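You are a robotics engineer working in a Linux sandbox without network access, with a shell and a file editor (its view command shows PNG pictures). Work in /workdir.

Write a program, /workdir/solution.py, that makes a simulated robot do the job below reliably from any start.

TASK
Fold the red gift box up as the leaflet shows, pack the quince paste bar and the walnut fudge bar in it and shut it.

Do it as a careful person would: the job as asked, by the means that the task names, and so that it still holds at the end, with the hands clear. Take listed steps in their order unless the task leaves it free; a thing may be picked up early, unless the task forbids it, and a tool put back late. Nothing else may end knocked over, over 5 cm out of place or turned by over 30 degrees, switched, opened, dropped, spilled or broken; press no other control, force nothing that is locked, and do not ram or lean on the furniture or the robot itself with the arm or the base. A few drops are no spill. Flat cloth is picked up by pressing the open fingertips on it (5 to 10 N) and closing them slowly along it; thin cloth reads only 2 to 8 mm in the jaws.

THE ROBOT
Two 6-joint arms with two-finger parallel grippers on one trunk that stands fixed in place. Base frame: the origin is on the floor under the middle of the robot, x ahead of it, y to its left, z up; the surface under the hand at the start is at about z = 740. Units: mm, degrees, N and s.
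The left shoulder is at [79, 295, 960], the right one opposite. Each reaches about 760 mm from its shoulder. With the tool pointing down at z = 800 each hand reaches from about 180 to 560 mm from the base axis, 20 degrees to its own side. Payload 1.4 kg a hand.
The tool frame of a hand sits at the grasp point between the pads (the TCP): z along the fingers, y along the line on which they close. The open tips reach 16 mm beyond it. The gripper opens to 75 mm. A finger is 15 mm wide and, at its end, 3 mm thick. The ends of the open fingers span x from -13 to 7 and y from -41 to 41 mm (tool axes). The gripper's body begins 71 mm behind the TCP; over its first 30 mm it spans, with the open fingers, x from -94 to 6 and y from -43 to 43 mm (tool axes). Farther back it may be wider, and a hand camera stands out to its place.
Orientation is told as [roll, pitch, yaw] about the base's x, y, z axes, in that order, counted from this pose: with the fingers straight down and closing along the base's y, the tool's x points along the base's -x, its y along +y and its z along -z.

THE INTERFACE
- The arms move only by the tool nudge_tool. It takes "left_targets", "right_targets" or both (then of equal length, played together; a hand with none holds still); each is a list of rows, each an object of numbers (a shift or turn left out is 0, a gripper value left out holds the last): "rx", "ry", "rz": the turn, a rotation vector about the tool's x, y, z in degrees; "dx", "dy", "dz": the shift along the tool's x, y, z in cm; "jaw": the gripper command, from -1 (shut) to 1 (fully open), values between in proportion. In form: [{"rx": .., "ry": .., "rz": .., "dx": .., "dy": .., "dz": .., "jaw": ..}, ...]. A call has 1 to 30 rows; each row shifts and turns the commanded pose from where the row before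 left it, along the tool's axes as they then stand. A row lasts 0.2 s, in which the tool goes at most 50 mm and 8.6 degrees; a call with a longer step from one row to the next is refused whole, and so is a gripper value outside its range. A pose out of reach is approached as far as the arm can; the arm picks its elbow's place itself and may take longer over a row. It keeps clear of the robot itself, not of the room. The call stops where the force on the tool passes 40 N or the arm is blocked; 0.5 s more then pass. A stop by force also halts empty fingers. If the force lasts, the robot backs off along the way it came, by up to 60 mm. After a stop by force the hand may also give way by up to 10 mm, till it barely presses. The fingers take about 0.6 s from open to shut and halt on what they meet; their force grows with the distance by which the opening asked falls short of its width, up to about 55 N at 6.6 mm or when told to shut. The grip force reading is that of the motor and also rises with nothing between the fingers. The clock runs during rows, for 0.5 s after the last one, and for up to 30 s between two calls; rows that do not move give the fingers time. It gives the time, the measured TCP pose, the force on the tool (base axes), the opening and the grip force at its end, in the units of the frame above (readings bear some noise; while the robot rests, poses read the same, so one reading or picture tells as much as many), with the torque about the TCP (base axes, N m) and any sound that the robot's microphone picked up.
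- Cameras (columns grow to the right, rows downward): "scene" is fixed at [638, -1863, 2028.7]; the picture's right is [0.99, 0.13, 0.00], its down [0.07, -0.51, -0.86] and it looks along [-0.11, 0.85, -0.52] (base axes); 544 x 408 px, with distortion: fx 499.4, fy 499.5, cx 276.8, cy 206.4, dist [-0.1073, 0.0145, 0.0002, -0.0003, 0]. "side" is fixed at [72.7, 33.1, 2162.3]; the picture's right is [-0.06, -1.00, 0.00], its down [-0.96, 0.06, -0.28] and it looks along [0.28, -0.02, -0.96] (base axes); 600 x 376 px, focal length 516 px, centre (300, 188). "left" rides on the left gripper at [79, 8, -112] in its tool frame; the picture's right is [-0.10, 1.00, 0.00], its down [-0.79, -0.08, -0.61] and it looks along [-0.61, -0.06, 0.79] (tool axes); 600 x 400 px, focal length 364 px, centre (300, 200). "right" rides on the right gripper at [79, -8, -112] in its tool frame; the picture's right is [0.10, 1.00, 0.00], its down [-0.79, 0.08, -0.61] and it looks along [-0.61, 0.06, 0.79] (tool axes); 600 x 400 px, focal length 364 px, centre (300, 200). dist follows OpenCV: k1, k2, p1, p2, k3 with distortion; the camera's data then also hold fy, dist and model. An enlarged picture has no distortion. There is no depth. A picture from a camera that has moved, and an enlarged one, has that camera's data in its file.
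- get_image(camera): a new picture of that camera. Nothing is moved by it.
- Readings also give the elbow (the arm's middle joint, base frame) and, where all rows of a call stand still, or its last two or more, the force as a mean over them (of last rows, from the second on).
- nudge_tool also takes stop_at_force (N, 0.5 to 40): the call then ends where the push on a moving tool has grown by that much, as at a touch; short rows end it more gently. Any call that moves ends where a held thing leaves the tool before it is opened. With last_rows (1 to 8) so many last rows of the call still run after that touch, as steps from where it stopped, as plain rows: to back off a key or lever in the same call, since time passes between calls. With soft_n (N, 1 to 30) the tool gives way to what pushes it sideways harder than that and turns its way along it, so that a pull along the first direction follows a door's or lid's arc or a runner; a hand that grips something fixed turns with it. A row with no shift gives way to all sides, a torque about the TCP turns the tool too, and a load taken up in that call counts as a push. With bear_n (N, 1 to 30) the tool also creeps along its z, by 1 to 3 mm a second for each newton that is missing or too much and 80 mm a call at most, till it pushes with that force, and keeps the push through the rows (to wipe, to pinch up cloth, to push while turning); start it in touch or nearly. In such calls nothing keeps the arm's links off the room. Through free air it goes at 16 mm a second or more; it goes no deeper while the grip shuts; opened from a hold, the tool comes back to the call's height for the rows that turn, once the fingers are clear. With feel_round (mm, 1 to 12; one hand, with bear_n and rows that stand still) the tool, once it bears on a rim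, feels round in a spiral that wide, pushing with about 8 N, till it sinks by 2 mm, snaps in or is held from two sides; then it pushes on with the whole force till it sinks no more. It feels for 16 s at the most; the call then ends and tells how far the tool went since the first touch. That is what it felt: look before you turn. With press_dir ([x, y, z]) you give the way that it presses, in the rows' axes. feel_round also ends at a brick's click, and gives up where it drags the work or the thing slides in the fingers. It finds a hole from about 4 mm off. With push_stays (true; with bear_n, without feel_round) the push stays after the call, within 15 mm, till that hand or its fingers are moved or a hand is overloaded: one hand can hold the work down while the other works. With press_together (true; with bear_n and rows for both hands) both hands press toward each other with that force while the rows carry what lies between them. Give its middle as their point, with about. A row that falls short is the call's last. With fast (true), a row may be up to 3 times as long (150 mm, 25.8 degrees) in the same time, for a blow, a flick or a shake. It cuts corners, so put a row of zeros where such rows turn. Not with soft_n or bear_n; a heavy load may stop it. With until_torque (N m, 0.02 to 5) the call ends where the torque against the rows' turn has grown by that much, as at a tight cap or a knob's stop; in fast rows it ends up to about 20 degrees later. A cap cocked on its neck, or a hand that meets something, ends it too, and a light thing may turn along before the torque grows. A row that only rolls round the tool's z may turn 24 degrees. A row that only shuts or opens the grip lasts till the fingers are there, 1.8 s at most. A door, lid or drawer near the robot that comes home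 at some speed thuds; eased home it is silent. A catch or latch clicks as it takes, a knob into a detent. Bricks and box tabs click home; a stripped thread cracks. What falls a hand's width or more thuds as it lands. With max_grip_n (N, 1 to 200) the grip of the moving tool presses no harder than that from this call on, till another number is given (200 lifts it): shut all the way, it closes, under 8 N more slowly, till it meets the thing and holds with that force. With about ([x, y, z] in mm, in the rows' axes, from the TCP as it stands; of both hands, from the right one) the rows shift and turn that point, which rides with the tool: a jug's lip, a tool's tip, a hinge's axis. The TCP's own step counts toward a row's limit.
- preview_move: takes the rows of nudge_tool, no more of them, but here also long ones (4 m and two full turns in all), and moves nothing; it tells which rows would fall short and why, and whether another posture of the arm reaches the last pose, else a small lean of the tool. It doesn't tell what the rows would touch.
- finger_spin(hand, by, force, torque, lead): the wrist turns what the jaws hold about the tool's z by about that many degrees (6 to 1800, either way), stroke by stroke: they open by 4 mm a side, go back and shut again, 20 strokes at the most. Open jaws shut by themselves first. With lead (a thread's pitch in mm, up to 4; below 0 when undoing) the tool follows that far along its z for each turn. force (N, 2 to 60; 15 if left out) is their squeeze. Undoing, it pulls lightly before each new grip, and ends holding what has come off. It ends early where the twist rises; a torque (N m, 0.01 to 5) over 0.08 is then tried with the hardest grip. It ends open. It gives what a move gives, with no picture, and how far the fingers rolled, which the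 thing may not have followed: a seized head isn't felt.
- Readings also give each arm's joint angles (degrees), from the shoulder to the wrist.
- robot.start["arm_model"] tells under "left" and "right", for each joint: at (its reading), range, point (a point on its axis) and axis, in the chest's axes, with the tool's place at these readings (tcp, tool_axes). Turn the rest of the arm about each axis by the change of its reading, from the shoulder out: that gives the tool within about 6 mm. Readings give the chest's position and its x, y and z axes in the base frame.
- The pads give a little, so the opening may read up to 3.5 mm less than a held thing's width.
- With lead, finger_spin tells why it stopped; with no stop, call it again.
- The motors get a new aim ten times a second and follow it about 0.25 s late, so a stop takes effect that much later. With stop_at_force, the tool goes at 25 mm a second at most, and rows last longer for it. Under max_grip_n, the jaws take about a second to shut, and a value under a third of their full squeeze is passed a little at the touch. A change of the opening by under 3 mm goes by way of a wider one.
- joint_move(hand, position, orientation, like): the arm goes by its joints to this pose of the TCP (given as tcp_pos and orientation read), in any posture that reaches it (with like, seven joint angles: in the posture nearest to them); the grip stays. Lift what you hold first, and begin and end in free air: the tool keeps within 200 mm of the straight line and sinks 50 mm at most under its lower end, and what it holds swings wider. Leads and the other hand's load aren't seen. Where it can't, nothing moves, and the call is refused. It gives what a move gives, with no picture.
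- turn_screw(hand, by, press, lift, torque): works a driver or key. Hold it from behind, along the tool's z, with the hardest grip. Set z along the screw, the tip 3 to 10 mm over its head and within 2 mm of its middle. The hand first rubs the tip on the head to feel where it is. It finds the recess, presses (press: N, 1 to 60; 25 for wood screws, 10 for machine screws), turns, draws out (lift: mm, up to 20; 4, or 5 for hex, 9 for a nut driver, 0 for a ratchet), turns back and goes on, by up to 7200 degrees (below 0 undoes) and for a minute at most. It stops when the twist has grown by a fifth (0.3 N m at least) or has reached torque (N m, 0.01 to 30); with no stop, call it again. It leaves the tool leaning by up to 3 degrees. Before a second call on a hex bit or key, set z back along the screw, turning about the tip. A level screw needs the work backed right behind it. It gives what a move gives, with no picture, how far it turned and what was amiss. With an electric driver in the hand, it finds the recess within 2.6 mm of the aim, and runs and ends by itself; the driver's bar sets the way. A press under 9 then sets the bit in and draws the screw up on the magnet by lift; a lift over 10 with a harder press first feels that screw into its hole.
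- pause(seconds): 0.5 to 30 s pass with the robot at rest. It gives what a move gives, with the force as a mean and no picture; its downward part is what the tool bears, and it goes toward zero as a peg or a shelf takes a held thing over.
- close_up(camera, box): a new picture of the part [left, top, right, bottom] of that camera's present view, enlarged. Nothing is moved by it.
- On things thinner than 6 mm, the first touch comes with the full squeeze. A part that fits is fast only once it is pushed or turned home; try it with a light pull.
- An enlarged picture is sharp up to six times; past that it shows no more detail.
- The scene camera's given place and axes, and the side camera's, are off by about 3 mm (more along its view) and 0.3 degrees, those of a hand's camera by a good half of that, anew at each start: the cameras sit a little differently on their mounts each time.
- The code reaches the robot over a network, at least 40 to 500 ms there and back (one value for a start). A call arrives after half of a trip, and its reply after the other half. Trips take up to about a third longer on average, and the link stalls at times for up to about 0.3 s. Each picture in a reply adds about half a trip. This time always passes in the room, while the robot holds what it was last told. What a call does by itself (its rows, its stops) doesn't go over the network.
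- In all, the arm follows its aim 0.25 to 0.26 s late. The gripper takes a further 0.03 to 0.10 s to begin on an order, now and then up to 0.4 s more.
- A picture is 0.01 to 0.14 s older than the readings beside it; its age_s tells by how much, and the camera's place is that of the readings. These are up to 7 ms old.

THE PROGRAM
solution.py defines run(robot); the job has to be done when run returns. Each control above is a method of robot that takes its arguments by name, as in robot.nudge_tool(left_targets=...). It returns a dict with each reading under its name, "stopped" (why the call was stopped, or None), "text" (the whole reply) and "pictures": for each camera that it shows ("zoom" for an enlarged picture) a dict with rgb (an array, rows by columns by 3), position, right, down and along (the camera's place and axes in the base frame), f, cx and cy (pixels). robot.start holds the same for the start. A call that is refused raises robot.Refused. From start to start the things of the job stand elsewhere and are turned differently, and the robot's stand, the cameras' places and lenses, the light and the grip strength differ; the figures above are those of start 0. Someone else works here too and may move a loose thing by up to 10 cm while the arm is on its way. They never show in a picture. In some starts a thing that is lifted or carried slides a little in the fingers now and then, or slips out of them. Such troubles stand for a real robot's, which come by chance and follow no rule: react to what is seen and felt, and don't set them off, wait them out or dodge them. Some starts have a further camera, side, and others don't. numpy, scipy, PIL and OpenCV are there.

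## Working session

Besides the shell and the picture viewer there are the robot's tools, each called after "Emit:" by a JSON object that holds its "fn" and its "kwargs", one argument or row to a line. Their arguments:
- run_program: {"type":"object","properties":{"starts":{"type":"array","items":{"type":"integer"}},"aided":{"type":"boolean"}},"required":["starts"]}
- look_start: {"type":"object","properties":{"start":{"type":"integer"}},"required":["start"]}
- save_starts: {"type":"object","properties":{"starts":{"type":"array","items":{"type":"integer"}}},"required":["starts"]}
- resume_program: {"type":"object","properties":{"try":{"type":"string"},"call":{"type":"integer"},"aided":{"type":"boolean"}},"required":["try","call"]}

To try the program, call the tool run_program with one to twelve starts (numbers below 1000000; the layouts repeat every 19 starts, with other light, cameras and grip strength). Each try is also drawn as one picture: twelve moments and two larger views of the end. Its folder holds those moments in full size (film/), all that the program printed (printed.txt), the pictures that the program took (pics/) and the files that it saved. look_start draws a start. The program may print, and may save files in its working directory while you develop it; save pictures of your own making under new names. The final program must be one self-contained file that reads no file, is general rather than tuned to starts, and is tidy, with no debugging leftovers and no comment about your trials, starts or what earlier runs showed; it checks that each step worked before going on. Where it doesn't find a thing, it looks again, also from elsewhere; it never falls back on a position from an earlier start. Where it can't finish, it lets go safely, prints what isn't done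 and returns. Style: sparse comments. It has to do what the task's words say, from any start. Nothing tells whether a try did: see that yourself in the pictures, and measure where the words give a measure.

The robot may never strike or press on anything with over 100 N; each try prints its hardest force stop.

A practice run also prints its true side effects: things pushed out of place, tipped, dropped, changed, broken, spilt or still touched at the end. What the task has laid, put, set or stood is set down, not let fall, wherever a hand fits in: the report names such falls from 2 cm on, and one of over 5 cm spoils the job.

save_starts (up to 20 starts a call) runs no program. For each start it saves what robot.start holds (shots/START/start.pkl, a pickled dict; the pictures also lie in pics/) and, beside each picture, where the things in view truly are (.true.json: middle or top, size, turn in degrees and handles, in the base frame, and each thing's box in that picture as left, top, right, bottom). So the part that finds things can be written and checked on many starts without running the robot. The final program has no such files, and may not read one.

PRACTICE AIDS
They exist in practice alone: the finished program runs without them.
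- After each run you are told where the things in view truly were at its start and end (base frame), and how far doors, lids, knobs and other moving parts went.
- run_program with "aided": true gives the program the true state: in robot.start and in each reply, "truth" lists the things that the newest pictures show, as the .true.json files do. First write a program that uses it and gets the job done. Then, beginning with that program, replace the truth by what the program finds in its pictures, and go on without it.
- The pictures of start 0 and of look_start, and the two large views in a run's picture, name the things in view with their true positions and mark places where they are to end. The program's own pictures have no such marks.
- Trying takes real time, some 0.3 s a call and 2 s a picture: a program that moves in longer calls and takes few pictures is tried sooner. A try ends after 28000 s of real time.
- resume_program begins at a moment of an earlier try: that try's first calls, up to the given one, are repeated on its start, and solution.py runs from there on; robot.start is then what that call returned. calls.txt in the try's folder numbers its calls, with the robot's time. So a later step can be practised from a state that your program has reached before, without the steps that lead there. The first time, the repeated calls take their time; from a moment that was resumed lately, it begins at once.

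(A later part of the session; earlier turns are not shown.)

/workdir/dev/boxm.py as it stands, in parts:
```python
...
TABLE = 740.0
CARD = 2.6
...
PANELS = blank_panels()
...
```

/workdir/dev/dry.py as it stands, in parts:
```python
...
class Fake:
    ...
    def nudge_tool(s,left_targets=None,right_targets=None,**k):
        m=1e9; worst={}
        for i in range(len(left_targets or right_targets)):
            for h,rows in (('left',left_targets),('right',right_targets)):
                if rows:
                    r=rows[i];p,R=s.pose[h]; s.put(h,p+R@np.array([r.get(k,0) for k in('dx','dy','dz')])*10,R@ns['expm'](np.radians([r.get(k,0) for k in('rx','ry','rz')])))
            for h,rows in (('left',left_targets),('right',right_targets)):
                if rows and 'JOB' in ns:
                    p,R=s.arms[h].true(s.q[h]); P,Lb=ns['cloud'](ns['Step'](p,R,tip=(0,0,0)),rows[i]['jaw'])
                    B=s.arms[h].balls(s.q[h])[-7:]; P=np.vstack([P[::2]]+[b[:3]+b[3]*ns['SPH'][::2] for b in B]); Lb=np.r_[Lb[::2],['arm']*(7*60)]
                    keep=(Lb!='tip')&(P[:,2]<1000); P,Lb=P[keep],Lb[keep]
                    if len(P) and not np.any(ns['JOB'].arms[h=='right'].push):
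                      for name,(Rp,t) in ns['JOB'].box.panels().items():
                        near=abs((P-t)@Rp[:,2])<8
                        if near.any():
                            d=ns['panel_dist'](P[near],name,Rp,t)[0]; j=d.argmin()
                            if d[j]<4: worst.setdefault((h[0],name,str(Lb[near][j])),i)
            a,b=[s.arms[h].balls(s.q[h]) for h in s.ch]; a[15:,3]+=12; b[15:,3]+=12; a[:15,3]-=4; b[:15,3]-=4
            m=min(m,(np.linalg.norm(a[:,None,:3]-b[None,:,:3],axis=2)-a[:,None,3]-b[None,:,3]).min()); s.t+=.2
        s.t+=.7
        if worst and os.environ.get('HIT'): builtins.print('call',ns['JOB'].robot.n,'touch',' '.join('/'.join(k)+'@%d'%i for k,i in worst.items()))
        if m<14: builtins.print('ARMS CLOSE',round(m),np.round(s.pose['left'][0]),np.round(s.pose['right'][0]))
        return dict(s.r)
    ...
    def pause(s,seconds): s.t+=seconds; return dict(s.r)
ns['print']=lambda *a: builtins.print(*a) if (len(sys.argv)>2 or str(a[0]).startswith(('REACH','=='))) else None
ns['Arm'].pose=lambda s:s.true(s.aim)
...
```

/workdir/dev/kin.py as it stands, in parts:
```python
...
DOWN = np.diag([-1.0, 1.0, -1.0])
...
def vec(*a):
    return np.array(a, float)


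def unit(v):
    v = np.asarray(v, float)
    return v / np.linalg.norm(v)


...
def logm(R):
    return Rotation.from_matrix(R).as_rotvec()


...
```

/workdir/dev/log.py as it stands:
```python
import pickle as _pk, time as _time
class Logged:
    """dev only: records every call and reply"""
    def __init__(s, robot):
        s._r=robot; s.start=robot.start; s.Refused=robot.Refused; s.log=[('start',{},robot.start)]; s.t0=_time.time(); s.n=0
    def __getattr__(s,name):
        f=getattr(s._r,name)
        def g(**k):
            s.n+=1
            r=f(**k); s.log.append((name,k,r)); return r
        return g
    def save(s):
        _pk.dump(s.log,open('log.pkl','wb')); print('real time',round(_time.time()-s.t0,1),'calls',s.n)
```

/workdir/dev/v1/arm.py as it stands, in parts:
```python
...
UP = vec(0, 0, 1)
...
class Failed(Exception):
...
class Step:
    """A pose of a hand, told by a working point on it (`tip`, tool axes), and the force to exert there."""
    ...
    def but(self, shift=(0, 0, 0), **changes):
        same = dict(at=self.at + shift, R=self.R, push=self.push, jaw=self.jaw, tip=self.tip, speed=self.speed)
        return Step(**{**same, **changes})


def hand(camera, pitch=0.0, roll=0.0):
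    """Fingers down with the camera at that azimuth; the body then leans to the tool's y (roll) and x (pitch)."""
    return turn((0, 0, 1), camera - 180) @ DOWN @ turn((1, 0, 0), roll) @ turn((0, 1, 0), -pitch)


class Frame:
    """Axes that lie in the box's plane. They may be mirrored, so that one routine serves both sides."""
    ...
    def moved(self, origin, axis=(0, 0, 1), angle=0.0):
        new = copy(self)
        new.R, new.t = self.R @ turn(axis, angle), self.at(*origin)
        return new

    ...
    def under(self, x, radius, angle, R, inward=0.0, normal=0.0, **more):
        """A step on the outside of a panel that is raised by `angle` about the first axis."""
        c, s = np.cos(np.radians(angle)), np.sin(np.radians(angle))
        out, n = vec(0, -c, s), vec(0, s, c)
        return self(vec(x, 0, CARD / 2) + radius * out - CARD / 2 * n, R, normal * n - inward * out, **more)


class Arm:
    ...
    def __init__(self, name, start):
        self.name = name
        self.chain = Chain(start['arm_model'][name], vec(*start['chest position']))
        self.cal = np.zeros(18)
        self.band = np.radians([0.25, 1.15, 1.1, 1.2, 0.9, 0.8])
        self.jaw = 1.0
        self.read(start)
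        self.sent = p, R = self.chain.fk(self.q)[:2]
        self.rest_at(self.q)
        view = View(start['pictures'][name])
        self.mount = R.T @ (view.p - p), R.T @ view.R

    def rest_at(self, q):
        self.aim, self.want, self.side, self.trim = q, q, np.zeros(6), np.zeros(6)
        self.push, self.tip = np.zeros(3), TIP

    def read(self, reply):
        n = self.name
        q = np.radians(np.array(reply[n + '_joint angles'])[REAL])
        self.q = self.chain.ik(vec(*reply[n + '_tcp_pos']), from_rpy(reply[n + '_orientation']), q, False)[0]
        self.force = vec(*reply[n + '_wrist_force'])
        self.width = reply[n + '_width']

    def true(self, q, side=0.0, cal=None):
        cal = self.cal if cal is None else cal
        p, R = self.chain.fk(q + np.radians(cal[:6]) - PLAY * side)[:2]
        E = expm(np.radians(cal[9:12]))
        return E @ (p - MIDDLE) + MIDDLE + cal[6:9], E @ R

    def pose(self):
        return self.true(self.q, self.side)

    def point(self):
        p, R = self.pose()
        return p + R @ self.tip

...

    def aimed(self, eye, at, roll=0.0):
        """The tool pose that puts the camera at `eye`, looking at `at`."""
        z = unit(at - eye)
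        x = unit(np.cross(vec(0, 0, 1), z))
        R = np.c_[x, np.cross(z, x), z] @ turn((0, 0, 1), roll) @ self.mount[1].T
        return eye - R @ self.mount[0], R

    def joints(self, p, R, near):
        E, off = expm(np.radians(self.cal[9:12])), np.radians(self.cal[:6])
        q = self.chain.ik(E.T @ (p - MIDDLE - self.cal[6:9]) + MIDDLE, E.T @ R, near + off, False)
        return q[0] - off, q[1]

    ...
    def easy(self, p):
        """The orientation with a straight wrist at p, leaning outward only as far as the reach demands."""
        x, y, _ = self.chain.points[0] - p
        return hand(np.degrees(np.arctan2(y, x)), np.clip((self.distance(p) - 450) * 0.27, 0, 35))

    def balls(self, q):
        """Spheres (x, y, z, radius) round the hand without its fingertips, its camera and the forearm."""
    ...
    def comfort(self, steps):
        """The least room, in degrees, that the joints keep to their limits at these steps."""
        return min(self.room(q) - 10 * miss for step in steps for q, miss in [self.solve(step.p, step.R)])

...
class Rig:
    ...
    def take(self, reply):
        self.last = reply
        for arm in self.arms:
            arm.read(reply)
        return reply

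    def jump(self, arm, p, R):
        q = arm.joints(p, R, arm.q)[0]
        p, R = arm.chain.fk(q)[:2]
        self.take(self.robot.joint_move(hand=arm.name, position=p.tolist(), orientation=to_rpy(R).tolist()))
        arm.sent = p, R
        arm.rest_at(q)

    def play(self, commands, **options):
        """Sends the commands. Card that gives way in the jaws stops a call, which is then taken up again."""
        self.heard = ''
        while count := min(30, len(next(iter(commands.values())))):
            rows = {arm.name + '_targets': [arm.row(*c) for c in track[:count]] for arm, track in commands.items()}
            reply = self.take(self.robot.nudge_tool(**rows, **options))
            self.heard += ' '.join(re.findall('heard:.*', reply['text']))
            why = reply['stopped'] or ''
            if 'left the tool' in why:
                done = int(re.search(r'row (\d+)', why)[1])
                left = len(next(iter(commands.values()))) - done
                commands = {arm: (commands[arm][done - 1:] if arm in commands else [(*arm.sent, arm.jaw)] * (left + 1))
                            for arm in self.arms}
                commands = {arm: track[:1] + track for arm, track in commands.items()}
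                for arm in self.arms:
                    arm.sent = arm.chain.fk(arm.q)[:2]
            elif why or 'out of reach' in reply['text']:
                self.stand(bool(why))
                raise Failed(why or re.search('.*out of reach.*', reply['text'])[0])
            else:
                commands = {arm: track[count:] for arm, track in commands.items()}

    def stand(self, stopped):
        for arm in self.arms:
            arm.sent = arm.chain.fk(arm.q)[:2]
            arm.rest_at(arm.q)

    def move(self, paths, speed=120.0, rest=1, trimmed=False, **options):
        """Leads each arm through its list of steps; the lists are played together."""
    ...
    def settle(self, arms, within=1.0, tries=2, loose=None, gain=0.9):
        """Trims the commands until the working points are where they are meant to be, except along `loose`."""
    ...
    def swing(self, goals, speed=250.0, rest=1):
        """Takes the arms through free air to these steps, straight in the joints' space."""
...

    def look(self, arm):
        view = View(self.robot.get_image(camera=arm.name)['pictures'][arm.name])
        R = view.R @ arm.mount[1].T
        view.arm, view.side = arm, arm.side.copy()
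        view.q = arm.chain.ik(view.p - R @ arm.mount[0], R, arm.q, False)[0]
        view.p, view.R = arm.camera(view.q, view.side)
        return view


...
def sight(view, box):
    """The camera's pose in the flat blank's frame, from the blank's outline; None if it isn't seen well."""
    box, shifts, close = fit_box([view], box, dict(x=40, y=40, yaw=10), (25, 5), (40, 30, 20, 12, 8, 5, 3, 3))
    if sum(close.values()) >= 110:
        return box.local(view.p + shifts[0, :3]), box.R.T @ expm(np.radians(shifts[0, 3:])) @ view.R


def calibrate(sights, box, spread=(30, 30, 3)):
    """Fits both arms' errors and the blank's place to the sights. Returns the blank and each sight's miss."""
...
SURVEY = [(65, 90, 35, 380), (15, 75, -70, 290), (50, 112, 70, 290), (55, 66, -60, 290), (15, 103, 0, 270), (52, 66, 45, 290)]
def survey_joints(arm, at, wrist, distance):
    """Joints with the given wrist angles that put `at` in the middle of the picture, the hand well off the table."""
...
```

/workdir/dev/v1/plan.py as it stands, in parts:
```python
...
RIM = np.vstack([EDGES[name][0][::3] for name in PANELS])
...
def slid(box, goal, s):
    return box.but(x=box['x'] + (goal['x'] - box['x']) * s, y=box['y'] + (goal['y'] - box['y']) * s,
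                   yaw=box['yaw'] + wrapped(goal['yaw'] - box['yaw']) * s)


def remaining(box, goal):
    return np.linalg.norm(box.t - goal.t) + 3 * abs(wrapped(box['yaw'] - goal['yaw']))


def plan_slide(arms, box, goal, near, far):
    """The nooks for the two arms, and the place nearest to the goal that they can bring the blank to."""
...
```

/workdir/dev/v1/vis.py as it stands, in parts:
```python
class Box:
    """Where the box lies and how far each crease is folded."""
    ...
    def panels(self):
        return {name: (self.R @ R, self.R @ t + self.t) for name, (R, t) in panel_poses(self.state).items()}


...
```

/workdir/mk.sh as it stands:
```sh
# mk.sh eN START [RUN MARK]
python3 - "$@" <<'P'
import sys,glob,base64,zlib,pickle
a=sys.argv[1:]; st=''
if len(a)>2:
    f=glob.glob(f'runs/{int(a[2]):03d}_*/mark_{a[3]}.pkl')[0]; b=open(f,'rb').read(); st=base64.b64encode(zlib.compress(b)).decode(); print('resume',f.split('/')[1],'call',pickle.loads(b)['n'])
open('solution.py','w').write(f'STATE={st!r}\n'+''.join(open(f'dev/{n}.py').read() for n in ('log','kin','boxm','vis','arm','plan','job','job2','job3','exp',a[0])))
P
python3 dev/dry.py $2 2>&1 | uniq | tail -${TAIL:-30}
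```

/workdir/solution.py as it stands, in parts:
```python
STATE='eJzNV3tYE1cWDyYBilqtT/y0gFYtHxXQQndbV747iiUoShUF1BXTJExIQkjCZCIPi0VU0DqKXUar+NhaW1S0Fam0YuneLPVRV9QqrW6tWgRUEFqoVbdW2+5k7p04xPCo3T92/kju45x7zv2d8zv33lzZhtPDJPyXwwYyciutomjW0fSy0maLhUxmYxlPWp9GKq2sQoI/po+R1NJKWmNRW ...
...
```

```bash
cd /workdir; python3 - <<'E'
s=open('dev/arm.py').read()
i=s.index("    def aimed(self"); j=s.index("    def joints(self")
s=s[:i]+'''    def peer(self, at, distance, azimuth, pitch):
        """The pose from which the camera sees `at` between the open fingers."""
        R = hand(azimuth, pitch)
        ray = R @ self.mount[1] @ unit((0, -0.16, 1))
        return Step(at - distance * ray - R @ self.mount[0], R, jaw=1, tip=(0, 0, 0))

'''+s[j:]
s=s.replace("self.stand(bool(why))","self.stand()").replace("def stand(self, stopped):","def stand(self):")
s=s.replace("        self.name = name\n","        self.name, self.sign = name, 1 if name == 'left' else -1\n")
s=s.replace("    def look(self, arm):\n","    def pause(self, seconds):\n        self.take(self.robot.pause(seconds=seconds))\n\n    def look(self, arm):\n")
open('dev/arm.py','w').write(s)
E
cat > dev/job.py <<'E'


PAD = vec(7, -37.5, 16.5)
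TOE = vec(7, 3, 16.5)
END = vec(7, 0, 16.5)
BARS = 'quince paste bar', 'walnut fudge bar'


def opening(width):
    return width / 37.5 - 1


def cos_sin(angle):
    return np.cos(np.radians(angle)), np.sin(np.radians(angle))


def letter(side):
    return 'R' if side > 0 else 'L'


class Job:
    def __init__(self, robot):
        self.rig = Rig(robot)
        self.arms = self.rig.arms
        self.box, self.bars, self.pinned = None, {}, 0

    def work(self):
        self.survey()
        self.mark('cal')
        self.make_room()
        self.mark('room')
        self.walls()

    def walls(self):
        self.achieve('the blank is not in place', lambda: remaining(self.box, self.first_place) < 45, self.place_blank, 5)
        self.mark('S')
        self.achieve('the back wall is not up', lambda: self.box['back'] > 80, self.raise_back)
        self.mark('back')
        self.achieve('the front wall is not up', lambda: self.box['front'] > 80, self.raise_front)
        self.mark('walls')
        self.achieve('the box is not turned', lambda: remaining(self.box, self.second_place) < 35, self.turn_box)
        self.mark('A')
        self.tray()

    def tray(self):
        for side in (1, -1):
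            self.achieve('an ear is not in', lambda: not self.open_ears(side), lambda: self.fold_ears(side))
            self.mark('ears' + letter(side))
        for side in (-1, 1):
            self.achieve('a side wall is not locked', lambda: side in self.locked, lambda: self.fold_side(side), 4)
            self.mark('roll' + letter(side))
        self.fill()

    def fill(self):
        self.unpin()
        self.see()
        for level, name in enumerate(BARS):
            self.achieve('the %s is not packed' % name, lambda: self.packed(name), lambda: self.pack(name, level), 4)
        self.mark('packed')
        self.close()

    def close(self):
        for side in (-1, 1):
            self.achieve('a wing is not bent', lambda: self.box['wing' + letter(side)] > 84, lambda: self.fold_wing(side))
            self.mark('wing' + letter(side))
        self.achieve('the tuck is not bent', lambda: self.box['tuck'] > 45, self.bend_tuck)
        self.mark('tuck')
        self.achieve('the lid is not shut', lambda: self.box['back'] + self.box['lid'] > 174, self.shut, 4)

    def achieve(self, trouble, done, act, tries=3):
        """Repeats an action, which ends by looking at its result, until that result is right."""
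        for _ in range(tries):
            if done():
                return
            try:
                act()
            except Failed as why:
                print('Starting over:', why)
                self.retreat()
                self.see()
        if not done():
            raise Failed(trouble)

    def retreat(self):
        """Lets go and draws both hands back and up."""
        self.pinned = 0
        for arm in self.arms:
            here = arm.step().but(push=(0, 0, 0), jaw=min(1, opening(arm.width + 16)) if arm.width > 1.5 else -1)
            out = here.but(-70 * here.R[:, 2])
            self.rig.move({arm: [here, out, out.but(max(0, TABLE + 200 - out.at[2]) * UP)]}, 100)

    def eyes(self):
        """Takes the free hands to where they see the box, and takes their pictures."""
        if self.pinned:
            arm = self.side_frame(self.pinned)[1]
            goals = {arm: arm.peer(self.box.at(self.pinned * 50, 0, 45), 350, 112 * arm.sign, 15)}
        else:
            at = self.box.at(0, 20, 70) if self.box['back'] > 60 else self.box.at(0, 50)
            goals = {arm: arm.peer(at, 450, 120 * arm.sign, 20) for arm in self.arms}
        self.rig.swing(goals, rest=2)
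        return [self.rig.look(arm) for arm in goals]

    def hold(self, arm, step, force=18):
        """Presses the closed fingers on the card."""
        self.rig.move({arm: [step.but(12 * UP, jaw=-1), step.but(speed=35), step.but(-3 * UP, push=-force * UP)]}, 100)

    def unhold(self, arm, height):
        step = arm.step().but(push=(0, 0, 0))
        self.rig.move({arm: [step.but(4 * UP), step.but(-step.R[:, 2] * height, speed=160)]})

    # Making room

    def set_places(self):
        """The table is known only where the blank lay; the two working places keep within that."""
        reach = RIM @ self.box.R[0] + self.box['x']
        self.near, self.far = reach.min() + 35, reach.max() + 15
        self.side = 1 if self.box.R[1, 1] > 0 else -1
        self.first_place = Box(np.clip(425, self.near + 60, self.far - 235), -30 * self.side, -90 + 80 * self.side)
        self.second_place = Box(max(430, self.near + 50), 0, -90)
        self.locked = set()

    def swept(self):
        """Points of the table that the blank and the fingers will pass over."""
        places = [self.box]
        while len(places) < 4 and remaining(places[-1], self.first_place) > 45:
            places.append(plan_slide(self.arms, places[-1], self.first_place, self.near, self.far)[1] or self.first_place)
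        places.append(self.first_place)
        rim = [RIM @ b.R.T + b.t for a, z in zip(places, places[1:]) for s in np.linspace(0, 1, 9) for b in [slid(a, z, s)]]
        turning = [b.at(u, v) for s in np.linspace(0, 1, 9) for b in [slid(self.first_place, self.second_place, s)]
                   for u in range(-225, 226, 25) for v in (-55, 55)]
        hands = [self.first_place.at(u, v) for u in (-40, 0, 40) for v in range(-240, 341, 20)]
        hands += [self.second_place.at(u, v) for u in range(-320, 321, 20) for v in (-30, 0, 30)]
        return np.vstack(rim + [turning, hands])[:, :2]

    def make_room(self):
        self.set_places()
        swept = self.swept()
        for name in BARS:
            def room(bar):
                local = (swept - bar.t[:2]) @ bar.R[:2, :2]
                return np.linalg.norm(np.maximum(np.abs(local) - (45, 26), 0), axis=1).min()

            def aside():
                bar = self.bars[name]
                arm = self.arms[bar['y'] < 0]
                spots = [Box(x, arm.sign * y, arm.sign * np.degrees(np.arctan2(y - 300, x - 60)))
                         for x in range(int(max(self.near + 50, 330)), 520, 30) for y in range(380, 481, 20)]
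                spots = [spot for spot in spots if all(np.linalg.norm(spot.t - self.bars[n].t) > 130 for n in BARS if n != name)]
                self.shift_bar(arm, name, max(spots, key=lambda spot: min(room(spot), 50) - 0.05 * np.linalg.norm(spot.t - bar.t)))
            self.achieve('the %s is in the way' % name, lambda: room(self.bars[name]) > 22, aside)

    def place_blank(self):
        pair, end = plan_slide(self.arms, self.box, self.first_place, self.near, self.far)
        if pair is None:
            raise Failed('the blank cannot be reached')
        box, paths = self.box, {}
        for arm, nook, other in zip(self.arms, pair, pair[::-1]):
            inward = unit(vec(*other, 0) - vec(*nook, 0))

            def peg(box, gap, w, push, **more):
                p = box.at(*(vec(*nook, w) - inward * gap))
                return Step(p, arm.easy(p), push, jaw=-1, **more)
            way = [slid(box, end, s) for s in np.linspace(0, 1, 2 + int(remaining(box, end) / 40))]
            along = unit(end.at(*nook) - box.at(*nook) + 1e-6)
            paths[arm] = ([peg(box, 2, 70, (0, 0, 0))],
                          [peg(box, 2, 12, (0, 0, 0)), peg(box, 2, -3, -2 * UP, speed=35)],
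                          [peg(b, -8, -3, 1.5 * along - 2 * UP) for b in way],
                          [peg(end, 0, 8, (0, 0, 0), speed=50), peg(end, 10, 80, (0, 0, 0))])
        self.rig.swing({arm: paths[arm][0][0] for arm in self.arms})
        for stage, speed in ((1, 120), (2, 60), (3, 150)):
            self.rig.move({arm: paths[arm][stage] for arm in self.arms}, speed)
            self.note('slide', *self.arms)
        self.box = end
        self.see()

    # The front and the back wall

    def wall_frames(self):
        return (Frame(self.box, (self.side, 0), (0, s), (0, v)) for s, v in ((1, 0), (1, -54.1), (-1, 54.1)))

    def catch_edge(self, arm, F, x, radius, pitch):
        """Gets a finger under the far edge of a row of flat panels.

        The first stroke drags the edge up by friction, which leaves a gap that the second one finds."""
        def at(inward, height, roll, push=(0, 0, 0), speed=None):
            return F((x, inward - radius, height), hand(180, pitch, -roll), push, 1, PAD, speed)
        top = min(18 + radius / 3, 80)
        for _ in range(4):
            self.rig.move({arm: [at(-10, 14, 8), at(-10, 0, 8, speed=35), at(-10, -3, 8, (0, 0, -3)),
                                 at(2, -3, 8, (0, 4, -3), 20), at(3, -4, 8, (0, 7, -12)), at(3, -3, 10, (0, 8, -3)),
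                                 at(4, 0.33 * top, 8, (0, 8, 0), 60), at(10, 0.72 * top, 8, (0, 8, 0), 70),
                                 at(19, top, 8, (0, 6, 0), 70)]}, 100, rest=5)
            self.note('scoop up', arm)
            self.rig.move({arm: [at(8, 0.8 * top, 8), at(-14, 0.6 * top, 8, speed=50), at(-16, 14, 50)]}, 100)
            self.note('scoop', arm)
            self.rig.move({arm: [at(-14, 0, 50, (0, 0, -1), 35), at(8, 0, 50, (0, 1, -1), 30), at(24, 5, 55, (0, 1, 0), 30)]}, 100)
            self.note('deep', arm)
            if F.local(arm.point())[1] + radius > 13:
                return
            self.rig.move({arm: [at(-12, 10, 50), at(-12, 20, 8)]}, 100)
        raise Failed('an edge of the blank could not be lifted')

    def push_wall(self, arm, holder, F, pitch, way):
        """Bends a wall far over with the closed fingers and keeps it there till the crease has set."""
        def bend(radius, angle, roll, normal=0, inward=0):
            return F.under(-20, radius, angle, hand(180, pitch, -roll), inward, normal, jaw=-1, tip=TOE)

        def reached():
            _, y, z = F.local(arm.point())
            return np.degrees(np.arctan2(z - CARD / 2, -y)) - 3
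        self.rig.move({arm: [bend(*point) for point in way] + [bend(54, 100, 45, 6), bend(55, 120, 44, 6.5), bend(55, 138, 44, 7, 1)]}, 70)
        self.note('pushed %d' % reached(), arm)
        held = holder.step()
        if reached() < 146:
            target = (147 + np.clip(reached(), 132, 142) + 10) / 2
            for force in (11, 13.5, 16, 18.5, 21, 24):
                self.rig.move({arm: [bend(55, 150, 44, force, force / 6)], holder: [held.but(push=-10 * UP)]}, 30)
                self.note('pushed %d' % reached(), arm)
                if reached() > target - 2:
                    break
            self.rig.move({arm: [bend(55, 150, 44, force - 4, force / 6)]})
            self.rig.pause(5)
            self.note('held %d' % reached(), arm)
        self.rig.move({arm: [bend(55, 140, 44, 6, 1)], holder: [held]}, 40)
        self.rig.move({arm: [bend(54, 120, 44, 3), bend(54, 100, 45, 1), bend(54, 76, 45).but(speed=20), bend(120, 45, 40)]}, 60)

    def raise_back(self):
        lid_arm, front_arm = self.arms[::self.side]
        base, _, back = self.wall_frames()
        whole = Frame(self.box, (self.side, 0), (0, -1), (0, -54.1))
        on_front, on_base = (base((-30, v, CARD), hand(180, 5, roll), jaw=-1, tip=TOE) for v, roll in ((-72, -35), (-15, -54)))
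        pitch = max((5, 15, 25), key=lambda p: lid_arm.comfort(
            [back.under(-30, r, a, hand(180, p, -roll)) for r, a, roll in ((240, 0, 8), (255, 35, 48), (213, 95, 15))]) - 0.3 * p)

        def curl(radius, angle, roll, inward=0, normal=0, jaw=1, pitch=pitch, F=back):
            return F.under(-30, radius, angle, hand(180, pitch, -roll), inward, normal, jaw=jaw, tip=(7, -18.75 * (jaw + 1), 16.5))
        beside = curl(120, 13, 63, pitch=10, jaw=-1)
        if self.box['back'] > 30:
            self.rig.swing({front_arm: on_base.but(70 * UP), lid_arm: curl(270, 15, 52, jaw=-1)})
            self.hold(front_arm, on_base, 20)
            self.rig.move({lid_arm: [beside]}, 150)
        else:
            self.rig.swing({front_arm: on_front.but(70 * UP), lid_arm: back((-30, -240, 60), hand(180, pitch, -8), jaw=1, tip=PAD)})
            self.hold(front_arm, on_front, 20)
            self.note('hold', front_arm)
            self.catch_edge(lid_arm, back, -30, 229.4, pitch)
            # With the front wall held down, lifting all the rest breaks that wall's crease in.
            self.rig.move({lid_arm: [curl(207, 12, 55, 1), curl(318, 26, 52, 0, 1, F=whole), curl(316, 48, 48, 0, 1.5, F=whole)]}, 110, rest=15)
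            self.note('whole', lid_arm)
            self.rig.move({lid_arm: [curl(316, 30, 52, F=whole), curl(210, 22, 52)]}, 150)
            self.rig.move({front_arm: [on_front.but(2 * UP), on_front.but(12 * UP, speed=15), on_front.but(35 * UP), on_base.but(35 * UP)]}, 100)
            self.expect(front=14)
            self.hold(front_arm, on_base, 20)
            self.note('hold', front_arm)
            self.rig.move({lid_arm: [curl(210, 35, 52, 0, 1), curl(212, 50, 48, 0, 1.5), curl(213, 65, 38, 0, 2), curl(213, 80, 25, 0, 2),
                                     curl(213, 100, 12, 0, 2)]}, rest=8)
            self.note('curl top', lid_arm)
            self.rig.move({lid_arm: [curl(213, 80, 25), curl(213, 65, 37), curl(213, 50, 45), curl(218, 36, 48), curl(260, 30, 48),
                                     curl(240, 15, 52, jaw=-1), beside]}, 150)
            self.expect(back=42)
            self.note('curl off', lid_arm)
        self.push_wall(lid_arm, front_arm, back, 10, [(54, 28, 65), (53, 50, 62, 1), (53, 75, 52, 4)])
        self.expect(back=86, lid=-4, bearL=-10, bearR=-10)
        self.unhold(front_arm, 110)
        self.note('back off', lid_arm)
        self.rig.move({lid_arm: [back((-70, -110, 230), hand(180, 20, -25))]}, 200)
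        self.see('back', 'front', 'lid', 'bearL', 'bearR')

    def raise_front(self):
        lid_arm, front_arm = self.arms[::self.side]
        base, front, _ = self.wall_frames()
        press, upright = (base((-35, 25, CARD), hand(180, 28, roll), jaw=-1, tip=END) for roll in (-12, 3))
        self.rig.swing({front_arm: front.under(-20, 130, 20, hand(180, 5, -45), jaw=-1, tip=TOE),
                        lid_arm: base((-100, 10, 260), hand(180, 40, 0), jaw=-1)})
        self.rig.move({lid_arm: [press.but(-100 * press.R[:, 2])]}, 200)
        self.hold(lid_arm, press, 18)
        self.rig.move({lid_arm: [lid_arm.step().but(R=upright.R)]})
        self.note('hold', lid_arm)
        self.push_wall(front_arm, lid_arm, front, 5, [(85, 4, 52), (54, 5, 52), (52, 25, 50, 2), (52, 48, 48, 5), (53, 75, 47, 6)])
        self.expect(front=86, back=78, fearL=-10, fearR=-10)
        self.rig.move({lid_arm: [lid_arm.step().but(R=press.R)]})
        self.unhold(lid_arm, 230)
        self.note('front off', front_arm)
        self.see('back', 'front', 'lid', 'fearL', 'fearR')

    def turn_box(self):
        """Takes the box by its front wall and turns the lid away from the robot."""
        arm, box, goal = self.arms[self.side < 0], self.box, self.second_place

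        def grip(box, height=48, **more):
            return Frame(box, (self.side, 0))((-45, -57, height), hand(180, 15, 0), **more)
        self.rig.swing({arm: grip(box, 200, jaw=0.5).but(box.R @ vec(-40 * self.side, -15, 0))})
        self.rig.move({arm: [grip(box, 110), grip(box, speed=80), grip(box, jaw=-1)]}, 200, rest=3)
        self.note('gripped', arm)
        if not 1 < arm.width < 6:
            raise Failed('the front wall is not in the fingers')
        self.rig.move({arm: [grip(slid(box, goal, s), 50) for s in np.linspace(0, 1, 7)] + [grip(goal)]}, 100)
        self.box = slid(box, goal, 1)
        self.note('turned', arm)
        self.rig.move({arm: [grip(goal, jaw=0.3), grip(goal, 130)]}, 150)
        self.see('back', 'front', 'lid')
E
cat > dev/job2.py <<'E'

    # The ears and the side walls

    def side_frame(self, side):
        """The frame on a side wall's crease, its second axis inward; the arm on that side and the other one."""
        return Frame(self.box, (0, 1), (-side, 0), (side * 88.3, 0)), *self.arms[::-side]

    def pin(self, side):
        """Holds the base down with the other arm, for the work on this side."""
        if self.pinned == side:
            return
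        self.unpin()
        W, arm, other = self.side_frame(side)
        press = W((-10, 123, CARD), hand(180, 22, 12), jaw=-1, tip=END)
        self.rig.swing({arm: W((-30, -70, 170), hand(180, 25, -35), jaw=-1), other: press.but(-170 * press.R[:, 2] + 20 * UP)})
        self.rig.move({other: [press.but(-60 * press.R[:, 2])]}, 200)
        self.hold(other, press, 16)
        self.note('pin', other)
        self.pinned = side

    def unpin(self):
        if self.pinned:
            self.unhold(self.side_frame(self.pinned)[2], 170)
        self.pinned = 0

    def open_ears(self, side):
        return [(name, s) for name, s in (('bear' + letter(side), 1), ('fear' + letter(side), -1)) if self.box[name] < 76]

    def fold_ears(self, side):
        self.pin(side)
        W, arm, _ = self.side_frame(side)
        for name, s in self.open_ears(side):
            def on(angle, force=0.0, speed=None):
                pitch = np.clip(angle * 0.35, 0, 42) if s > 0 else np.clip(14 + angle / 3, 0, 14)
                E, t = self.box.but(**{name: angle}).panels()[name]
                p = E @ vec(side * 123, s * 72, -5) + t
                p[2] = TABLE + 18 + max(angle, 0) / 25
                return Step(p, W((0, 0, 0), hand(180, pitch, -48)).R, force * E[:, 2], -1, speed=speed)

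            def back(step, by):
                return step.but(W.R @ vec(0, -0.75, 0.65) * by)
            first = on(min(self.box[name], 0)).but(W.R @ vec(s * (25 if s > 0 else 38), 0, 0))
            self.rig.move({arm: [back(first, 80).but(speed=200), first, on(0, 1.5, 60), on(25, 2.5), on(50, 3.5), on(75, 3.5), on(100, 3.5),
                                 on(125, 3.5), on(146 + 6 * s, 3.2 + 0.5 * s)]}, 100)
            self.rig.pause(5)
            self.note(name, arm)
            self.rig.move({arm: [on(115, 1.5), on(88, 0, 30), on(68, 0, 40), back(on(60), 90)]}, 120)
            self.expect(**{name: 90})
            self.note(name + ' off', arm)
        self.see('front', 'back', 'fear' + letter(side), 'bear' + letter(side))

    def square_up(self, side):
        """Pushes the back and the front wall upright, till the ears stand on the base."""
        W, arm, _ = self.side_frame(side)

        def behind(angle, out=0, speed=None):
            c, s = cos_sin(angle)
            return W((65 + 115 * c - 0.4 * out, -24 - out, 115 * s + out * 0.6), hand(180, 25, -58), jaw=-1, tip=END, speed=speed)

        def before(v, up=0, speed=None):
            return W((v, 25 - up * 0.6, 55 + up), hand(180, 10, -30), jaw=-1, tip=(-14, 0, 8), speed=speed)
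        if self.box['back'] < 82:
            self.rig.move({arm: [behind(52, 60, 200), behind(52), behind(96), behind(72, speed=30), behind(72, 70), before(-30, 130)]}, 150)
            self.expect(back=85)
            self.note('back up', arm)
        if self.box['front'] < 82:
            self.rig.move({arm: [before(-60, 130), before(-95, 40), before(-95), before(-50, speed=60), before(-75, speed=20),
                                 before(-80, 60), before(-60, 130)]}, 150)
            self.expect(front=85)
            self.note('front up', arm)

    def fold_side(self, side):
        n = letter(side)
        if self.pinned != side:
            self.pin(side)
            self.see('front', 'back', 'outer' + n)
        if self.box['outer' + n] < 25:
            if not self.locked:
                self.square_up(side)
            self.raise_side(side)
            self.see('front', 'back', 'outer' + n, 'top' + n)
            self.mark('outer' + n)
        if self.box['outer' + n] >= 25:
            self.roll_side(side)
            self.seat_side(side)

    def raise_side(self, side):
        W, arm, _ = self.side_frame(side)

        def curl(radius, angle, roll, inward=0, normal=0, jaw=1):
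            return W.under(-5, radius, angle, hand(180, 25, -roll), inward, normal, jaw=jaw, tip=(7, -18.75 * (jaw + 1), 16.5))
        self.rig.swing({arm: W((-5, -146, 70), hand(180, 25, -8), jaw=1, tip=PAD)})
        self.catch_edge(arm, W, -5, 135.4, 25)
        self.rig.move({arm: [curl(112, 15, 56, 1, 1), curl(113, 30, 55, 0, 2), curl(113, 45, 52, 0, 2.5),
                             curl(114, 65, 48, 0, 2.5, 0.2), curl(114, 90, 40, 0, 2.5, -0.2)]}, 90, rest=15)
        self.note('side 90', arm)
        self.rig.move({arm: [curl(114, 65, 48, 0, 0, -0.2), curl(114, 45, 52, 0, 0, -0.2), curl(165, 35, 52, 0, 0, -0.2),
                             curl(200, 50, 40, 0, 0, -0.2)]}, 120)
        self.expect(**{'outer' + letter(side): 44, 'top' + letter(side): 8})
        self.note('side off', arm)

    def roll_side(self, side):
        W, arm, other = self.side_frame(side)
        n, held = letter(side), other.step()

        def curl(radius, angle, roll, normal=0):
            return W.under(-5, radius, angle, hand(180, 25, -roll), 0, normal, jaw=-1, tip=TOE)

        def over(angle, roll, width, force):
            c, s = cos_sin(angle)
            at = vec(-5, 3.3, 67) + 46 * vec(0, s, c) + (1.3 + angle / 55) * vec(0, -c, s)
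            return W(at, hand(180, 30, -roll), force * vec(0, c, -s), opening(width), (7, width / 2 + (3 if angle < 90 else 0), 16.5))

        def pinch(width, v=-5, height=26):
            return W((v, 3.3, height), hand(180, 30, 0), jaw=opening(width), tip=END)
        self.rig.swing({arm: curl(200, 45, 48)})
        self.rig.move({arm: [curl(160, 28, 55), curl(112, 30, 55), curl(112, 60, 50, 1), curl(112, 88, 40, 2.5)]}, 120)
        self.note('roll 0', arm)
        self.rig.move({arm: [over(0, 36, 75, 2.5), over(20, 32, 75, 4.5), over(45, 24, 75, 5), over(70, 15, 75, 5), over(95, 5, 75, 5),
                             over(115, 0, 75, 4.5)]}, 45)
        self.note('roll 115', arm)
        self.rig.move({arm: [over(125, 0, 64, 4.5), over(140, 0, 50, 4.5), over(160, 0, 28, 4)], other: [held, held, held.but(push=-6 * UP)]}, 25)
        self.note('roll 160', arm)
        self.rig.move({arm: [pinch(28), pinch(0)]}, 40, rest=4)
        self.note('home', arm)
        self.rig.move({arm: [pinch(40), pinch(40, -30, 110)], other: [held, held]})
        self.expect(**{'outer' + n: 90, 'top' + n: 78, 'inner' + n: 102, 'fear' + n: 90, 'bear' + n: 90})
        self.note('rolled', arm)

    def seat_side(self, side):
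        """Presses on the wall's top with the side of a finger till the tabs click."""
        W, arm, _ = self.side_frame(side)
        top = W((-22, 5, 68), hand(180, 30, -62), jaw=-1, tip=(5, -7, 4))
        self.rig.move({arm: [top.but(35 * UP, speed=200), top.but(8 * UP), top.but(-2 * UP, speed=35), top.but(-4 * UP, push=-17 * UP)]}, rest=3)
        self.note('seat', arm)
        self.rig.move({arm: [top.but(5 * UP), top.but(W.R @ vec(0, -30, 50))]})
        self.note('seated', arm)
        self.locked.add(side)
E
cat > dev/job3.py <<'E'

    # The bars

    def pick(self, arm, name):
        """Takes a bar across its width, looking at it again from each new place above it. Returns the grip."""
        def grip_for(bar):
            options = [Step(bar.at(0, 0, 10), hand(bar['yaw'] + flip + off, pitch), jaw=1, tip=(0, 0, 16.5))
                       for off in (0, 15, -15) for pitch in (15, 25, 35, 45) for flip in (0, 180)]
            for step in options:
                if arm.comfort([step, step.but(90 * UP)]) > 10:
                    return step
            raise Failed('the %s is out of reach' % name)
        self.rig.swing({arm: grip_for(self.bars[name]).but(90 * UP)}, rest=2)
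        self.see_bar(arm, name)
        grip = grip_for(self.bars[name])
        self.rig.move({arm: [grip.but(40 * UP), grip.but(22 * UP)]})
        self.rig.settle([arm], 2, 1)
        self.note('over bar', arm)
        self.rig.move({arm: [grip]}, 50, trimmed=True)
        self.rig.move({arm: [grip.but(jaw=-1)]}, rest=5, trimmed=True, max_grip_n=25)
        self.note('gripped', arm)
        if not 45 < arm.width < 56:
            raise Failed('the %s is not in the fingers' % name)
        return grip.but(jaw=-1)

    def shift_bar(self, arm, name, spot):
        grip = self.pick(arm, name)
        pitch = np.degrees(np.arccos(-grip.R[2, 2]))
        put = Step(spot.at(0, 0, 10), hand(spot['yaw'] + 180, pitch), tip=grip.tip)
        self.rig.move({arm: [grip.but(32 * UP, speed=80), put.but(32 * UP), put.but(12 * UP), put.but(speed=30)]}, rest=2)
        self.note('down', arm)
        self.rig.move({arm: [put.but(jaw=1), put.but(15 * UP, speed=40), put.but(90 * UP)]}, rest=2, max_grip_n=200)
        self.bars[name] = spot
        self.see_bar(arm, name)
        self.rig.swing({arm: Step(vec(330, 300 * arm.sign, 960), hand(180, 20))})

    def packed(self, name):
        u, v, _ = self.box.local(self.bars[name].t)
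        return abs(u) < 40 and abs(v) < 30

    def pack(self, name, level):
        side = 1 if self.bars[name]['y'] < 0 else -1
        W, arm, _ = self.side_frame(side)
        grip = self.pick(arm, name)
        pitch = np.degrees(np.arccos(-grip.R[2, 2]))
        put = W((2, 88.3, CARD + 10 + 19 * level), hand(270, pitch), tip=grip.tip)
        high = TABLE + 115 - put.at[2]
        self.rig.move({arm: [grip.but(40 * UP, speed=80), grip.but(105 * UP)]})
        self.rig.swing({arm: put.but(high * UP + W.R @ vec(-20, -130, 0))}, 150)
        self.rig.move({arm: [put.but(high * UP), put.but((high - 25) * UP)]})
        self.rig.settle([arm], 2, 1)
        self.note('over box', arm)
        self.rig.move({arm: [put.but(12 * UP), put.but(speed=30)]}, 70, rest=2, trimmed=True)
        self.note('down', arm)
        self.rig.move({arm: [put.but(jaw=opening(59))]}, rest=2, trimmed=True, max_grip_n=200)
        self.rig.move({arm: [put.but(15 * UP, speed=40), put.but(high * UP), put.but(high * UP + W.R @ vec(-40, -130, 40))]}, trimmed=True)
        self.note('packed', arm)
        self.bars[name] = Box(self.box['x'], self.box['y'], self.box['yaw'])
        self.see('back', 'lid', 'tuck')

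    # The lid

    def on_tuck(self, side, slope, lean, width=0, push=(0, 0, 0), back=0):
        """The pinch on the tuck, whose crease lies `slope` degrees ahead of upright; the hand leans to the front."""
        W = self.side_frame(side)[0]
        a, b = np.radians([slope, lean])
        step = W((57 - 105 * np.sin(a) - 17 * np.sin(b), 63, 66 + 105 * np.cos(a) + 17 * np.cos(b)), hand(270, 40, lean),
                 push, opening(width), END)
        return step.but(-back * step.R[:, 2])

    def slope(self):
        return self.box['back'] + self.box['lid'] - 90

    def hold_lid(self, side):
        arm = self.side_frame(side)[1]
        self.rig.swing({arm: self.on_tuck(side, self.slope(), 14, 70, back=75)})
        self.rig.move({arm: [self.on_tuck(side, self.slope(), 8, 70), self.on_tuck(side, self.slope(), 8)]}, rest=3)
        self.note('tuck gripped', arm)
        if not 1 < arm.width < 6:
            raise Failed('the tuck is not in the fingers')
        self.rig.move({arm: [self.on_tuck(side, -7, 6, 0, (0, 0, -9))]}, 40)
        self.expect(back=87, lid=-4)
        self.note('lid held', arm)

    def release_lid(self, side, slope, lean):
        arm = self.side_frame(side)[1]
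        self.rig.move({arm: [self.on_tuck(side, slope, lean)]}, 60)
        self.rig.move({arm: [self.on_tuck(side, slope, lean, 25)]}, rest=2)
        self.rig.move({arm: [self.on_tuck(side, slope, lean, 25, back=75)]})
        self.note('lid free', arm)

    def fold_wing(self, side):
        """One hand holds the lid by its tuck while the other gathers the wing against the lid."""
        self.hold_lid(-side)
        W, arm, other = self.side_frame(side)
        name, held = 'wing' + letter(side), other.step()
        E, t = self.box.panels()['lid']
        F = W.moved(W.local(E @ vec(side * 76.6, 184, CARD / 2) + t))

        def around(angle, width, force=0.0, radius=45, speed=None):
            c, s = cos_sin(angle)
            R = hand(102 - angle / 26, -45, min(0, (angle - 120) / 8))
            return F(vec(1.3 * c - radius * s, -1.3 * s - radius * c, 0), R, force * vec(-c, s, 0), opening(width),
                     (7, -width / 2 - (3 if angle < 90 else 0), 16.5), speed)
        self.rig.swing({arm: around(0, 0, radius=100).but(F.R @ vec(-40, 0, 40))})
        self.rig.move({arm: [around(-12, 0, radius=90), around(-22, 0, radius=50)]}, 120)
        self.note('behind', arm)
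        for part in (((-8, 40, 1), (8, 75, 2.5), (30, 75, 3.5), (55, 75, 3.5), (80, 75, 3.5), (100, 75, 3.5)), ((120, 66, 3.5), (140, 44, 2), (155, 22, 0))):
            steps = [around(*step) for step in part]
            self.rig.move({arm: steps, other: [held.but(push=held.push - 0.7 * step.push) for step in steps]}, 40)
            self.note('wing %d' % part[-1][0], arm)
        self.rig.pause(5)
        self.note('held', arm, other)
        self.rig.move({arm: [around(150, 50), around(125, 72), around(95, 75), around(60, 75, radius=70, speed=80),
                             around(60, 0, radius=130, speed=120)]}, 40)
        self.release_lid(-side, -7, 8)
        self.expect(**{name: 91})
        self.see('back', 'lid', 'tuck', name)

    def bend_tuck(self, side=-1):
        self.hold_lid(side)
        arm = self.side_frame(side)[1]
        self.rig.move({arm: [self.on_tuck(side, slope, lean, 0, (1.5, 0, -6)) for slope, lean in ((-12, 25), (-16, 50), (-19, 70), (-20, 88))]}, 100)
        self.note('tuck', arm)
        self.rig.pause(4)
        self.release_lid(side, -2, 58)
        self.expect(tuck=58)
        self.see('back', 'lid', 'tuck')

    def shut(self, side=-1):
        """Sets the fingers astride the lid and the tuck, carries the tuck in behind the front wall and presses the lid home."""
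        W, arm, _ = self.side_frame(side)

        def section(slope):
            """The tuck's crease, the way from there down the lid, and the lid's outward normal."""
            c, s = cos_sin(slope)
            return vec(np.interp(slope, (0, 25), (61, 54)) - 105.1 * s, 80, 66 + 105.1 * c), vec(s, 0, -c), vec(c, 0, s)

        def rear(at, lean, width, push):
            return W(at, hand(270, 40, lean), push, opening(width), (7, -width / 2, 16.5))

        def astride(slope, tuck, lean, radius, down=0.0, force=0.0):
            crease, _, normal = section(slope)
            _, along, out = section(slope + tuck)
            across = section(lean)[2]
            front = crease - radius * along + CARD / 2 * out
            width = ((crease - front) @ normal + CARD / 2) / (normal @ across) + np.clip((130 - slope - tuck) * 0.7, 0, 24)
            return rear(front + width * across, lean, width, -down * UP - force * normal)

        def on_lid(slope, lean, force, width=75):
            crease, along, normal = section(slope)
            return rear(crease + 30 * along + CARD / 2 * normal, lean, width, -force * normal)
        start = astride(-6, 55, 8, 38)
        self.rig.swing({arm: start.but(W.R @ vec(-20, -40, 50))})
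        self.rig.move({arm: [start.but(25 * UP, speed=120)] + [astride(*step) for step in ((-6, 59, 8, 36), (-2, 85, 4, 34, 1), (4, 102, 0, 34, 2))]}, 60)
        self.note('astride', arm)
        self.rig.move({arm: [astride(*step) for step in ((9, 114, 0, 37, 4), (14, 122, 2, 38, 4), (28, 122, 14, 38, 2, 1.5), (45, 122, 28, 38, 1.5, 2.5),
                                                        (58, 122, 39, 38, 1.5, 3), (67, 122, 44, 38, 1.5, 3))]}, 80)
        self.note('in', arm)
        self.rig.move({arm: [on_lid(68, 24, 3, 44), on_lid(70, 10, 3, 58), on_lid(78, 8, 4)]}, 80)
        self.note('open', arm)
        home = on_lid(90, 8, 10)
        self.rig.move({arm: [home.but(push=home.push + W.R @ vec(-2, 0, 0))]}, 40)
        self.note('close', arm)
        self.rig.pause(12)
        self.note('held', arm)
        self.rig.move({arm: [home.but(push=-3 * UP), home.but(15 * UP, push=(0, 0, 0), speed=12), home.but(70 * UP, push=(0, 0, 0))]})
        self.note('off', arm)
        self.expect(back=89, lid=88, tuck=90)
        self.see('back', 'lid')
E
cat > dev/exp.py <<'E'


np.set_printoptions(precision=1,suppress=True,linewidth=170)
SHORT={'front wall':'front','back wall':'back','lid':'lid','tuck flap':'tuck'}
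for _s,_n in (('left','L'),('right','R')):
    for _a,_b in (('front ear','fear'),('back ear','bear'),('lid wing','wing'),('outer wall','outer'),('wall top','top'),('inner wall','inner')): SHORT[_s+' '+_a]=_b+_n
def truth(r):
    out={}
    for t in r.get('truth',[]):
        if t['name']=='red gift box': out['box']=(t['centre'],t['yaw'],t['tilt'])
        elif 'now' in t: out[SHORT[t['name'][13:]]]=t['now']
        elif 'bar' in t['name']: out[t['name']]=(t['centre'],t['yaw'])
    return out
def run(robot):
    robot=Logged(robot)
    try: go(robot)
    except Failed as e: print('== NOT DONE',e)
    finally:
        robot.save(); _pk.dump(SEEN,open('seen.pkl','wb'))
DRY=False; SEEN=[]
def dbg(a,q,m): b=a.balls(q); return f' miss {m:.0f} q {np.degrees(q).round()} low {(b[:,2]-b[:,3]).min()-TABLE:.0f}'
def _freeze(v):
    if isinstance(v,Box): return ('Box',type(v).__name__,v.state)
    if isinstance(v,dict): return {k:_freeze(x) for k,x in v.items()}
    return v
def _thaw(v):
    if isinstance(v,tuple) and v and isinstance(v[0],str) and v[0]=='Box': return globals()[v[1]](**v[2])
    if isinstance(v,dict): return {k:_thaw(x) for k,x in v.items()}
    return v
class X(Job):
    """experiment helper"""
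    def __init__(s,robot):
        s.robot=robot; s.T={}; s.live=set()
        if STATE:
            import base64,zlib
            d=_pk.loads(zlib.decompress(base64.b64decode(STATE))); now=robot.start
            for c in d['start']['pictures'].values(): c['rgb']=np.zeros((8,8,3),'u1')
            robot.start=d['start']; Job.__init__(s,robot); s.T=d['T']; robot.n=d['n']; s.__dict__.update(_thaw(d['extra']))
            for a in s.rig.arms:
                a.rest_at(d[a.name]['aim']); a.__dict__.update(d[a.name])
            s.upd(now)
            if s.box is None: s.box=s.real
        else: Job.__init__(s,robot); s.upd(robot.start)
        s.L,s.R=s.arms; globals()['JOB']=s; robot.hook=s.upd
    def mark(s,name):
        extra=_freeze({k:v for k,v in s.__dict__.items() if k not in('robot','rig','arms','L','R','T','live')})
        st={k:v for k,v in s.robot.start.items() if k not in('truth','pictures','text')}
        st['pictures']={c:{k:v for k,v in p.items() if k!='rgb'} for c,p in s.robot.start['pictures'].items()}
        d=dict(start=st,T=s.T,n=s.robot.n,extra=extra,**{a.name:{k:getattr(a,k) for k in('cal','side','jaw','aim','sent','q','want','trim','push','tip','width')} for a in s.rig.arms})
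        _pk.dump(d,open(f'mark_{name}.pkl','wb')); print('MARK',name,s.robot.n,'t',s.rig.last.get('time_s'),'real',round(_time.time()-s.robot.t0))
    def survey(s):
        box=s.box=s.real; S=[]
        for n in BARS: s.bars[n]=Box(*s.T[n][0][:2],s.T[n][1]) if n in s.T else None
        for a in s.arms: s.rig.jump(a,vec(330,a.sign*300,930),DOWN)
        for a in s.arms:
            for *w,d in SURVEY:
                q=survey_joints(a,box.at(0,20),w,d); P=a.true(q)
                s.rig.swing({a:Step(*P,tip=(0,0,0))},rest=3)
                if DRY: continue
                v=s.rig.look(a); t=sight(v,box); s.keep('survey',[v],())
                if t: S.append((v,t))
                else: print('no sight',a.name,w)
            s.rig.swing({a:Step(vec(330,a.sign*300,930),DOWN)})
        if not DRY:
            b,m=calibrate(S,box); print('cal',b.state,s.T['box'],m,[a.cal.round(2).tolist() for a in s.rig.arms])
            b,m=calibrate(S,box,(.3,.3,.3)); print('cal',b.state,m,[a.cal.round(2).tolist() for a in s.rig.arms])
        for n in BARS: s.bars[n]=Box(*s.T[n][0][:2],s.T[n][1])
    def upd(s,r):
        t=truth(r); s.T.update(t)
        if t: s.live=set(t); s.fresh=getattr(s,'fresh',set())|s.live
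    def note(s,tag,*arms):
        for a in arms: s.st(a,tag)
    def expect(s,**k): s.box=s.box.but(**k)
    def keep(s,kind,views,names):
        if not DRY: SEEN.append(dict(kind=kind,n=s.robot.n,names=names,box=s.box.state,bars=_freeze(s.bars),T=dict(s.T),fresh=set(s.fresh),pinned=s.pinned,
            hands={a.name:(*a.pose(),a.width,a.q) for a in s.arms},cal={a.name:a.cal for a in s.arms},views=[dict(rgb=v.rgb,f=v.f,c=v.c,p=v.p,R=v.R,arm=v.arm.name,q=v.q,side=v.side) for v in views]))
    def see(s,*names):
        V=s.eyes(); 
        if DRY: return
        s.keep('box',V,names); c,y,_=s.T['box']
        s.box=s.box.but(x=c[0],y=c[1],yaw=y,**{k:v for k,v in s.T.items() if k in PANELS and k in s.fresh}); s.fresh=set()
        print('see',s.robot.n,s.state())
    def see_bar(s,arm,name):
        v=s.rig.look(arm)
        if DRY: return
        s.keep('bar',[v],name); c,y=s.T[name]; s.bars[name]=Box(c[0],c[1],y); print('bar',name,c,y)
    @property
    def real(s):
        c,y,_=s.T['box']; return Box(c[0],c[1],y,**{k:v for k,v in s.T.items() if k in PANELS})
    def mv(s,a,steps,speed=120,tag=None,**k):
        s.rig.move({a:steps},speed,**k)
        if tag is not None: s.st(a,tag)
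    def st(s,a,tag=''):
        b=s.real if 'box' in s.T else s.box; tip=b.local(a.point()); g=a.step(); w=np.degrees(logm(g.R@a.pose()[1].T))@b.R
        snd=[l for l in s.rig.last.get('text','').split('\n') if 'heard' in l]
        i=lambda v:'(%d %d %d)'%tuple(np.round(v))
        print(tag,a.name[0],s.robot.n,'tip',i(tip),'err',i(b.local(g.at)-tip),'F',i(a.force@b.R),'w%.1f'%a.width,'|',s.state(),*snd)
    def state(s):
        if 'box' not in s.T: return ''
        return ' '.join(f'{k}={v:.{int(abs(v)<3)}f}' for k,v in s.T.items() if k in PANELS and abs(v)>0.45 and k in s.live)+' box %d,%d,%d %d %d'%(*s.T['box'][0],*s.T['box'][1:])
E
python3 - <<'E'
s=open('dev/log.py').read()
s=s.replace("s.n=0\n","s.n=0; s.hook=lambda r:0\n").replace("r=f(**k); s.log.append((name,k,r)); return r","r=f(**k); s.log.append((name,k,{a:b for a,b in r.items() if a!='pictures'})); s.hook(r); return r")
open('dev/log.py','w').write(s)
s=open('dev/dry.py').read()
s=s.replace("s.put(h,p+R@np","s.r[h+'_width']=max(rows[i]['jaw']*37.5+37.5,51 if s.bar else 2.7); s.put(h,p+R@np").replace("m=1e9; worst={}","m=1e9; worst={}; s.bar={25:1,200:0}.get(k.get('max_grip_n'),getattr(s,'bar',0))")
s=s.replace("'REACH','=='","'REACH','==','Starting'")
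open('dev/dry.py','w').write(s)
E
cat > dev/e30.py <<'E'
def go(robot):
    X(robot).work()
E
time HIT=1 TAIL=70 sh mk.sh e30 0
```

```text
== NOT DONE the left hand cannot reach [290.  43. 828.] miss 0 q [ 52.  29. 103.  50. 112.  70.] low 145
sim time 6.200000000000003
real	0m2.122s
user	0m1.805s
sys	0m0.252s
```

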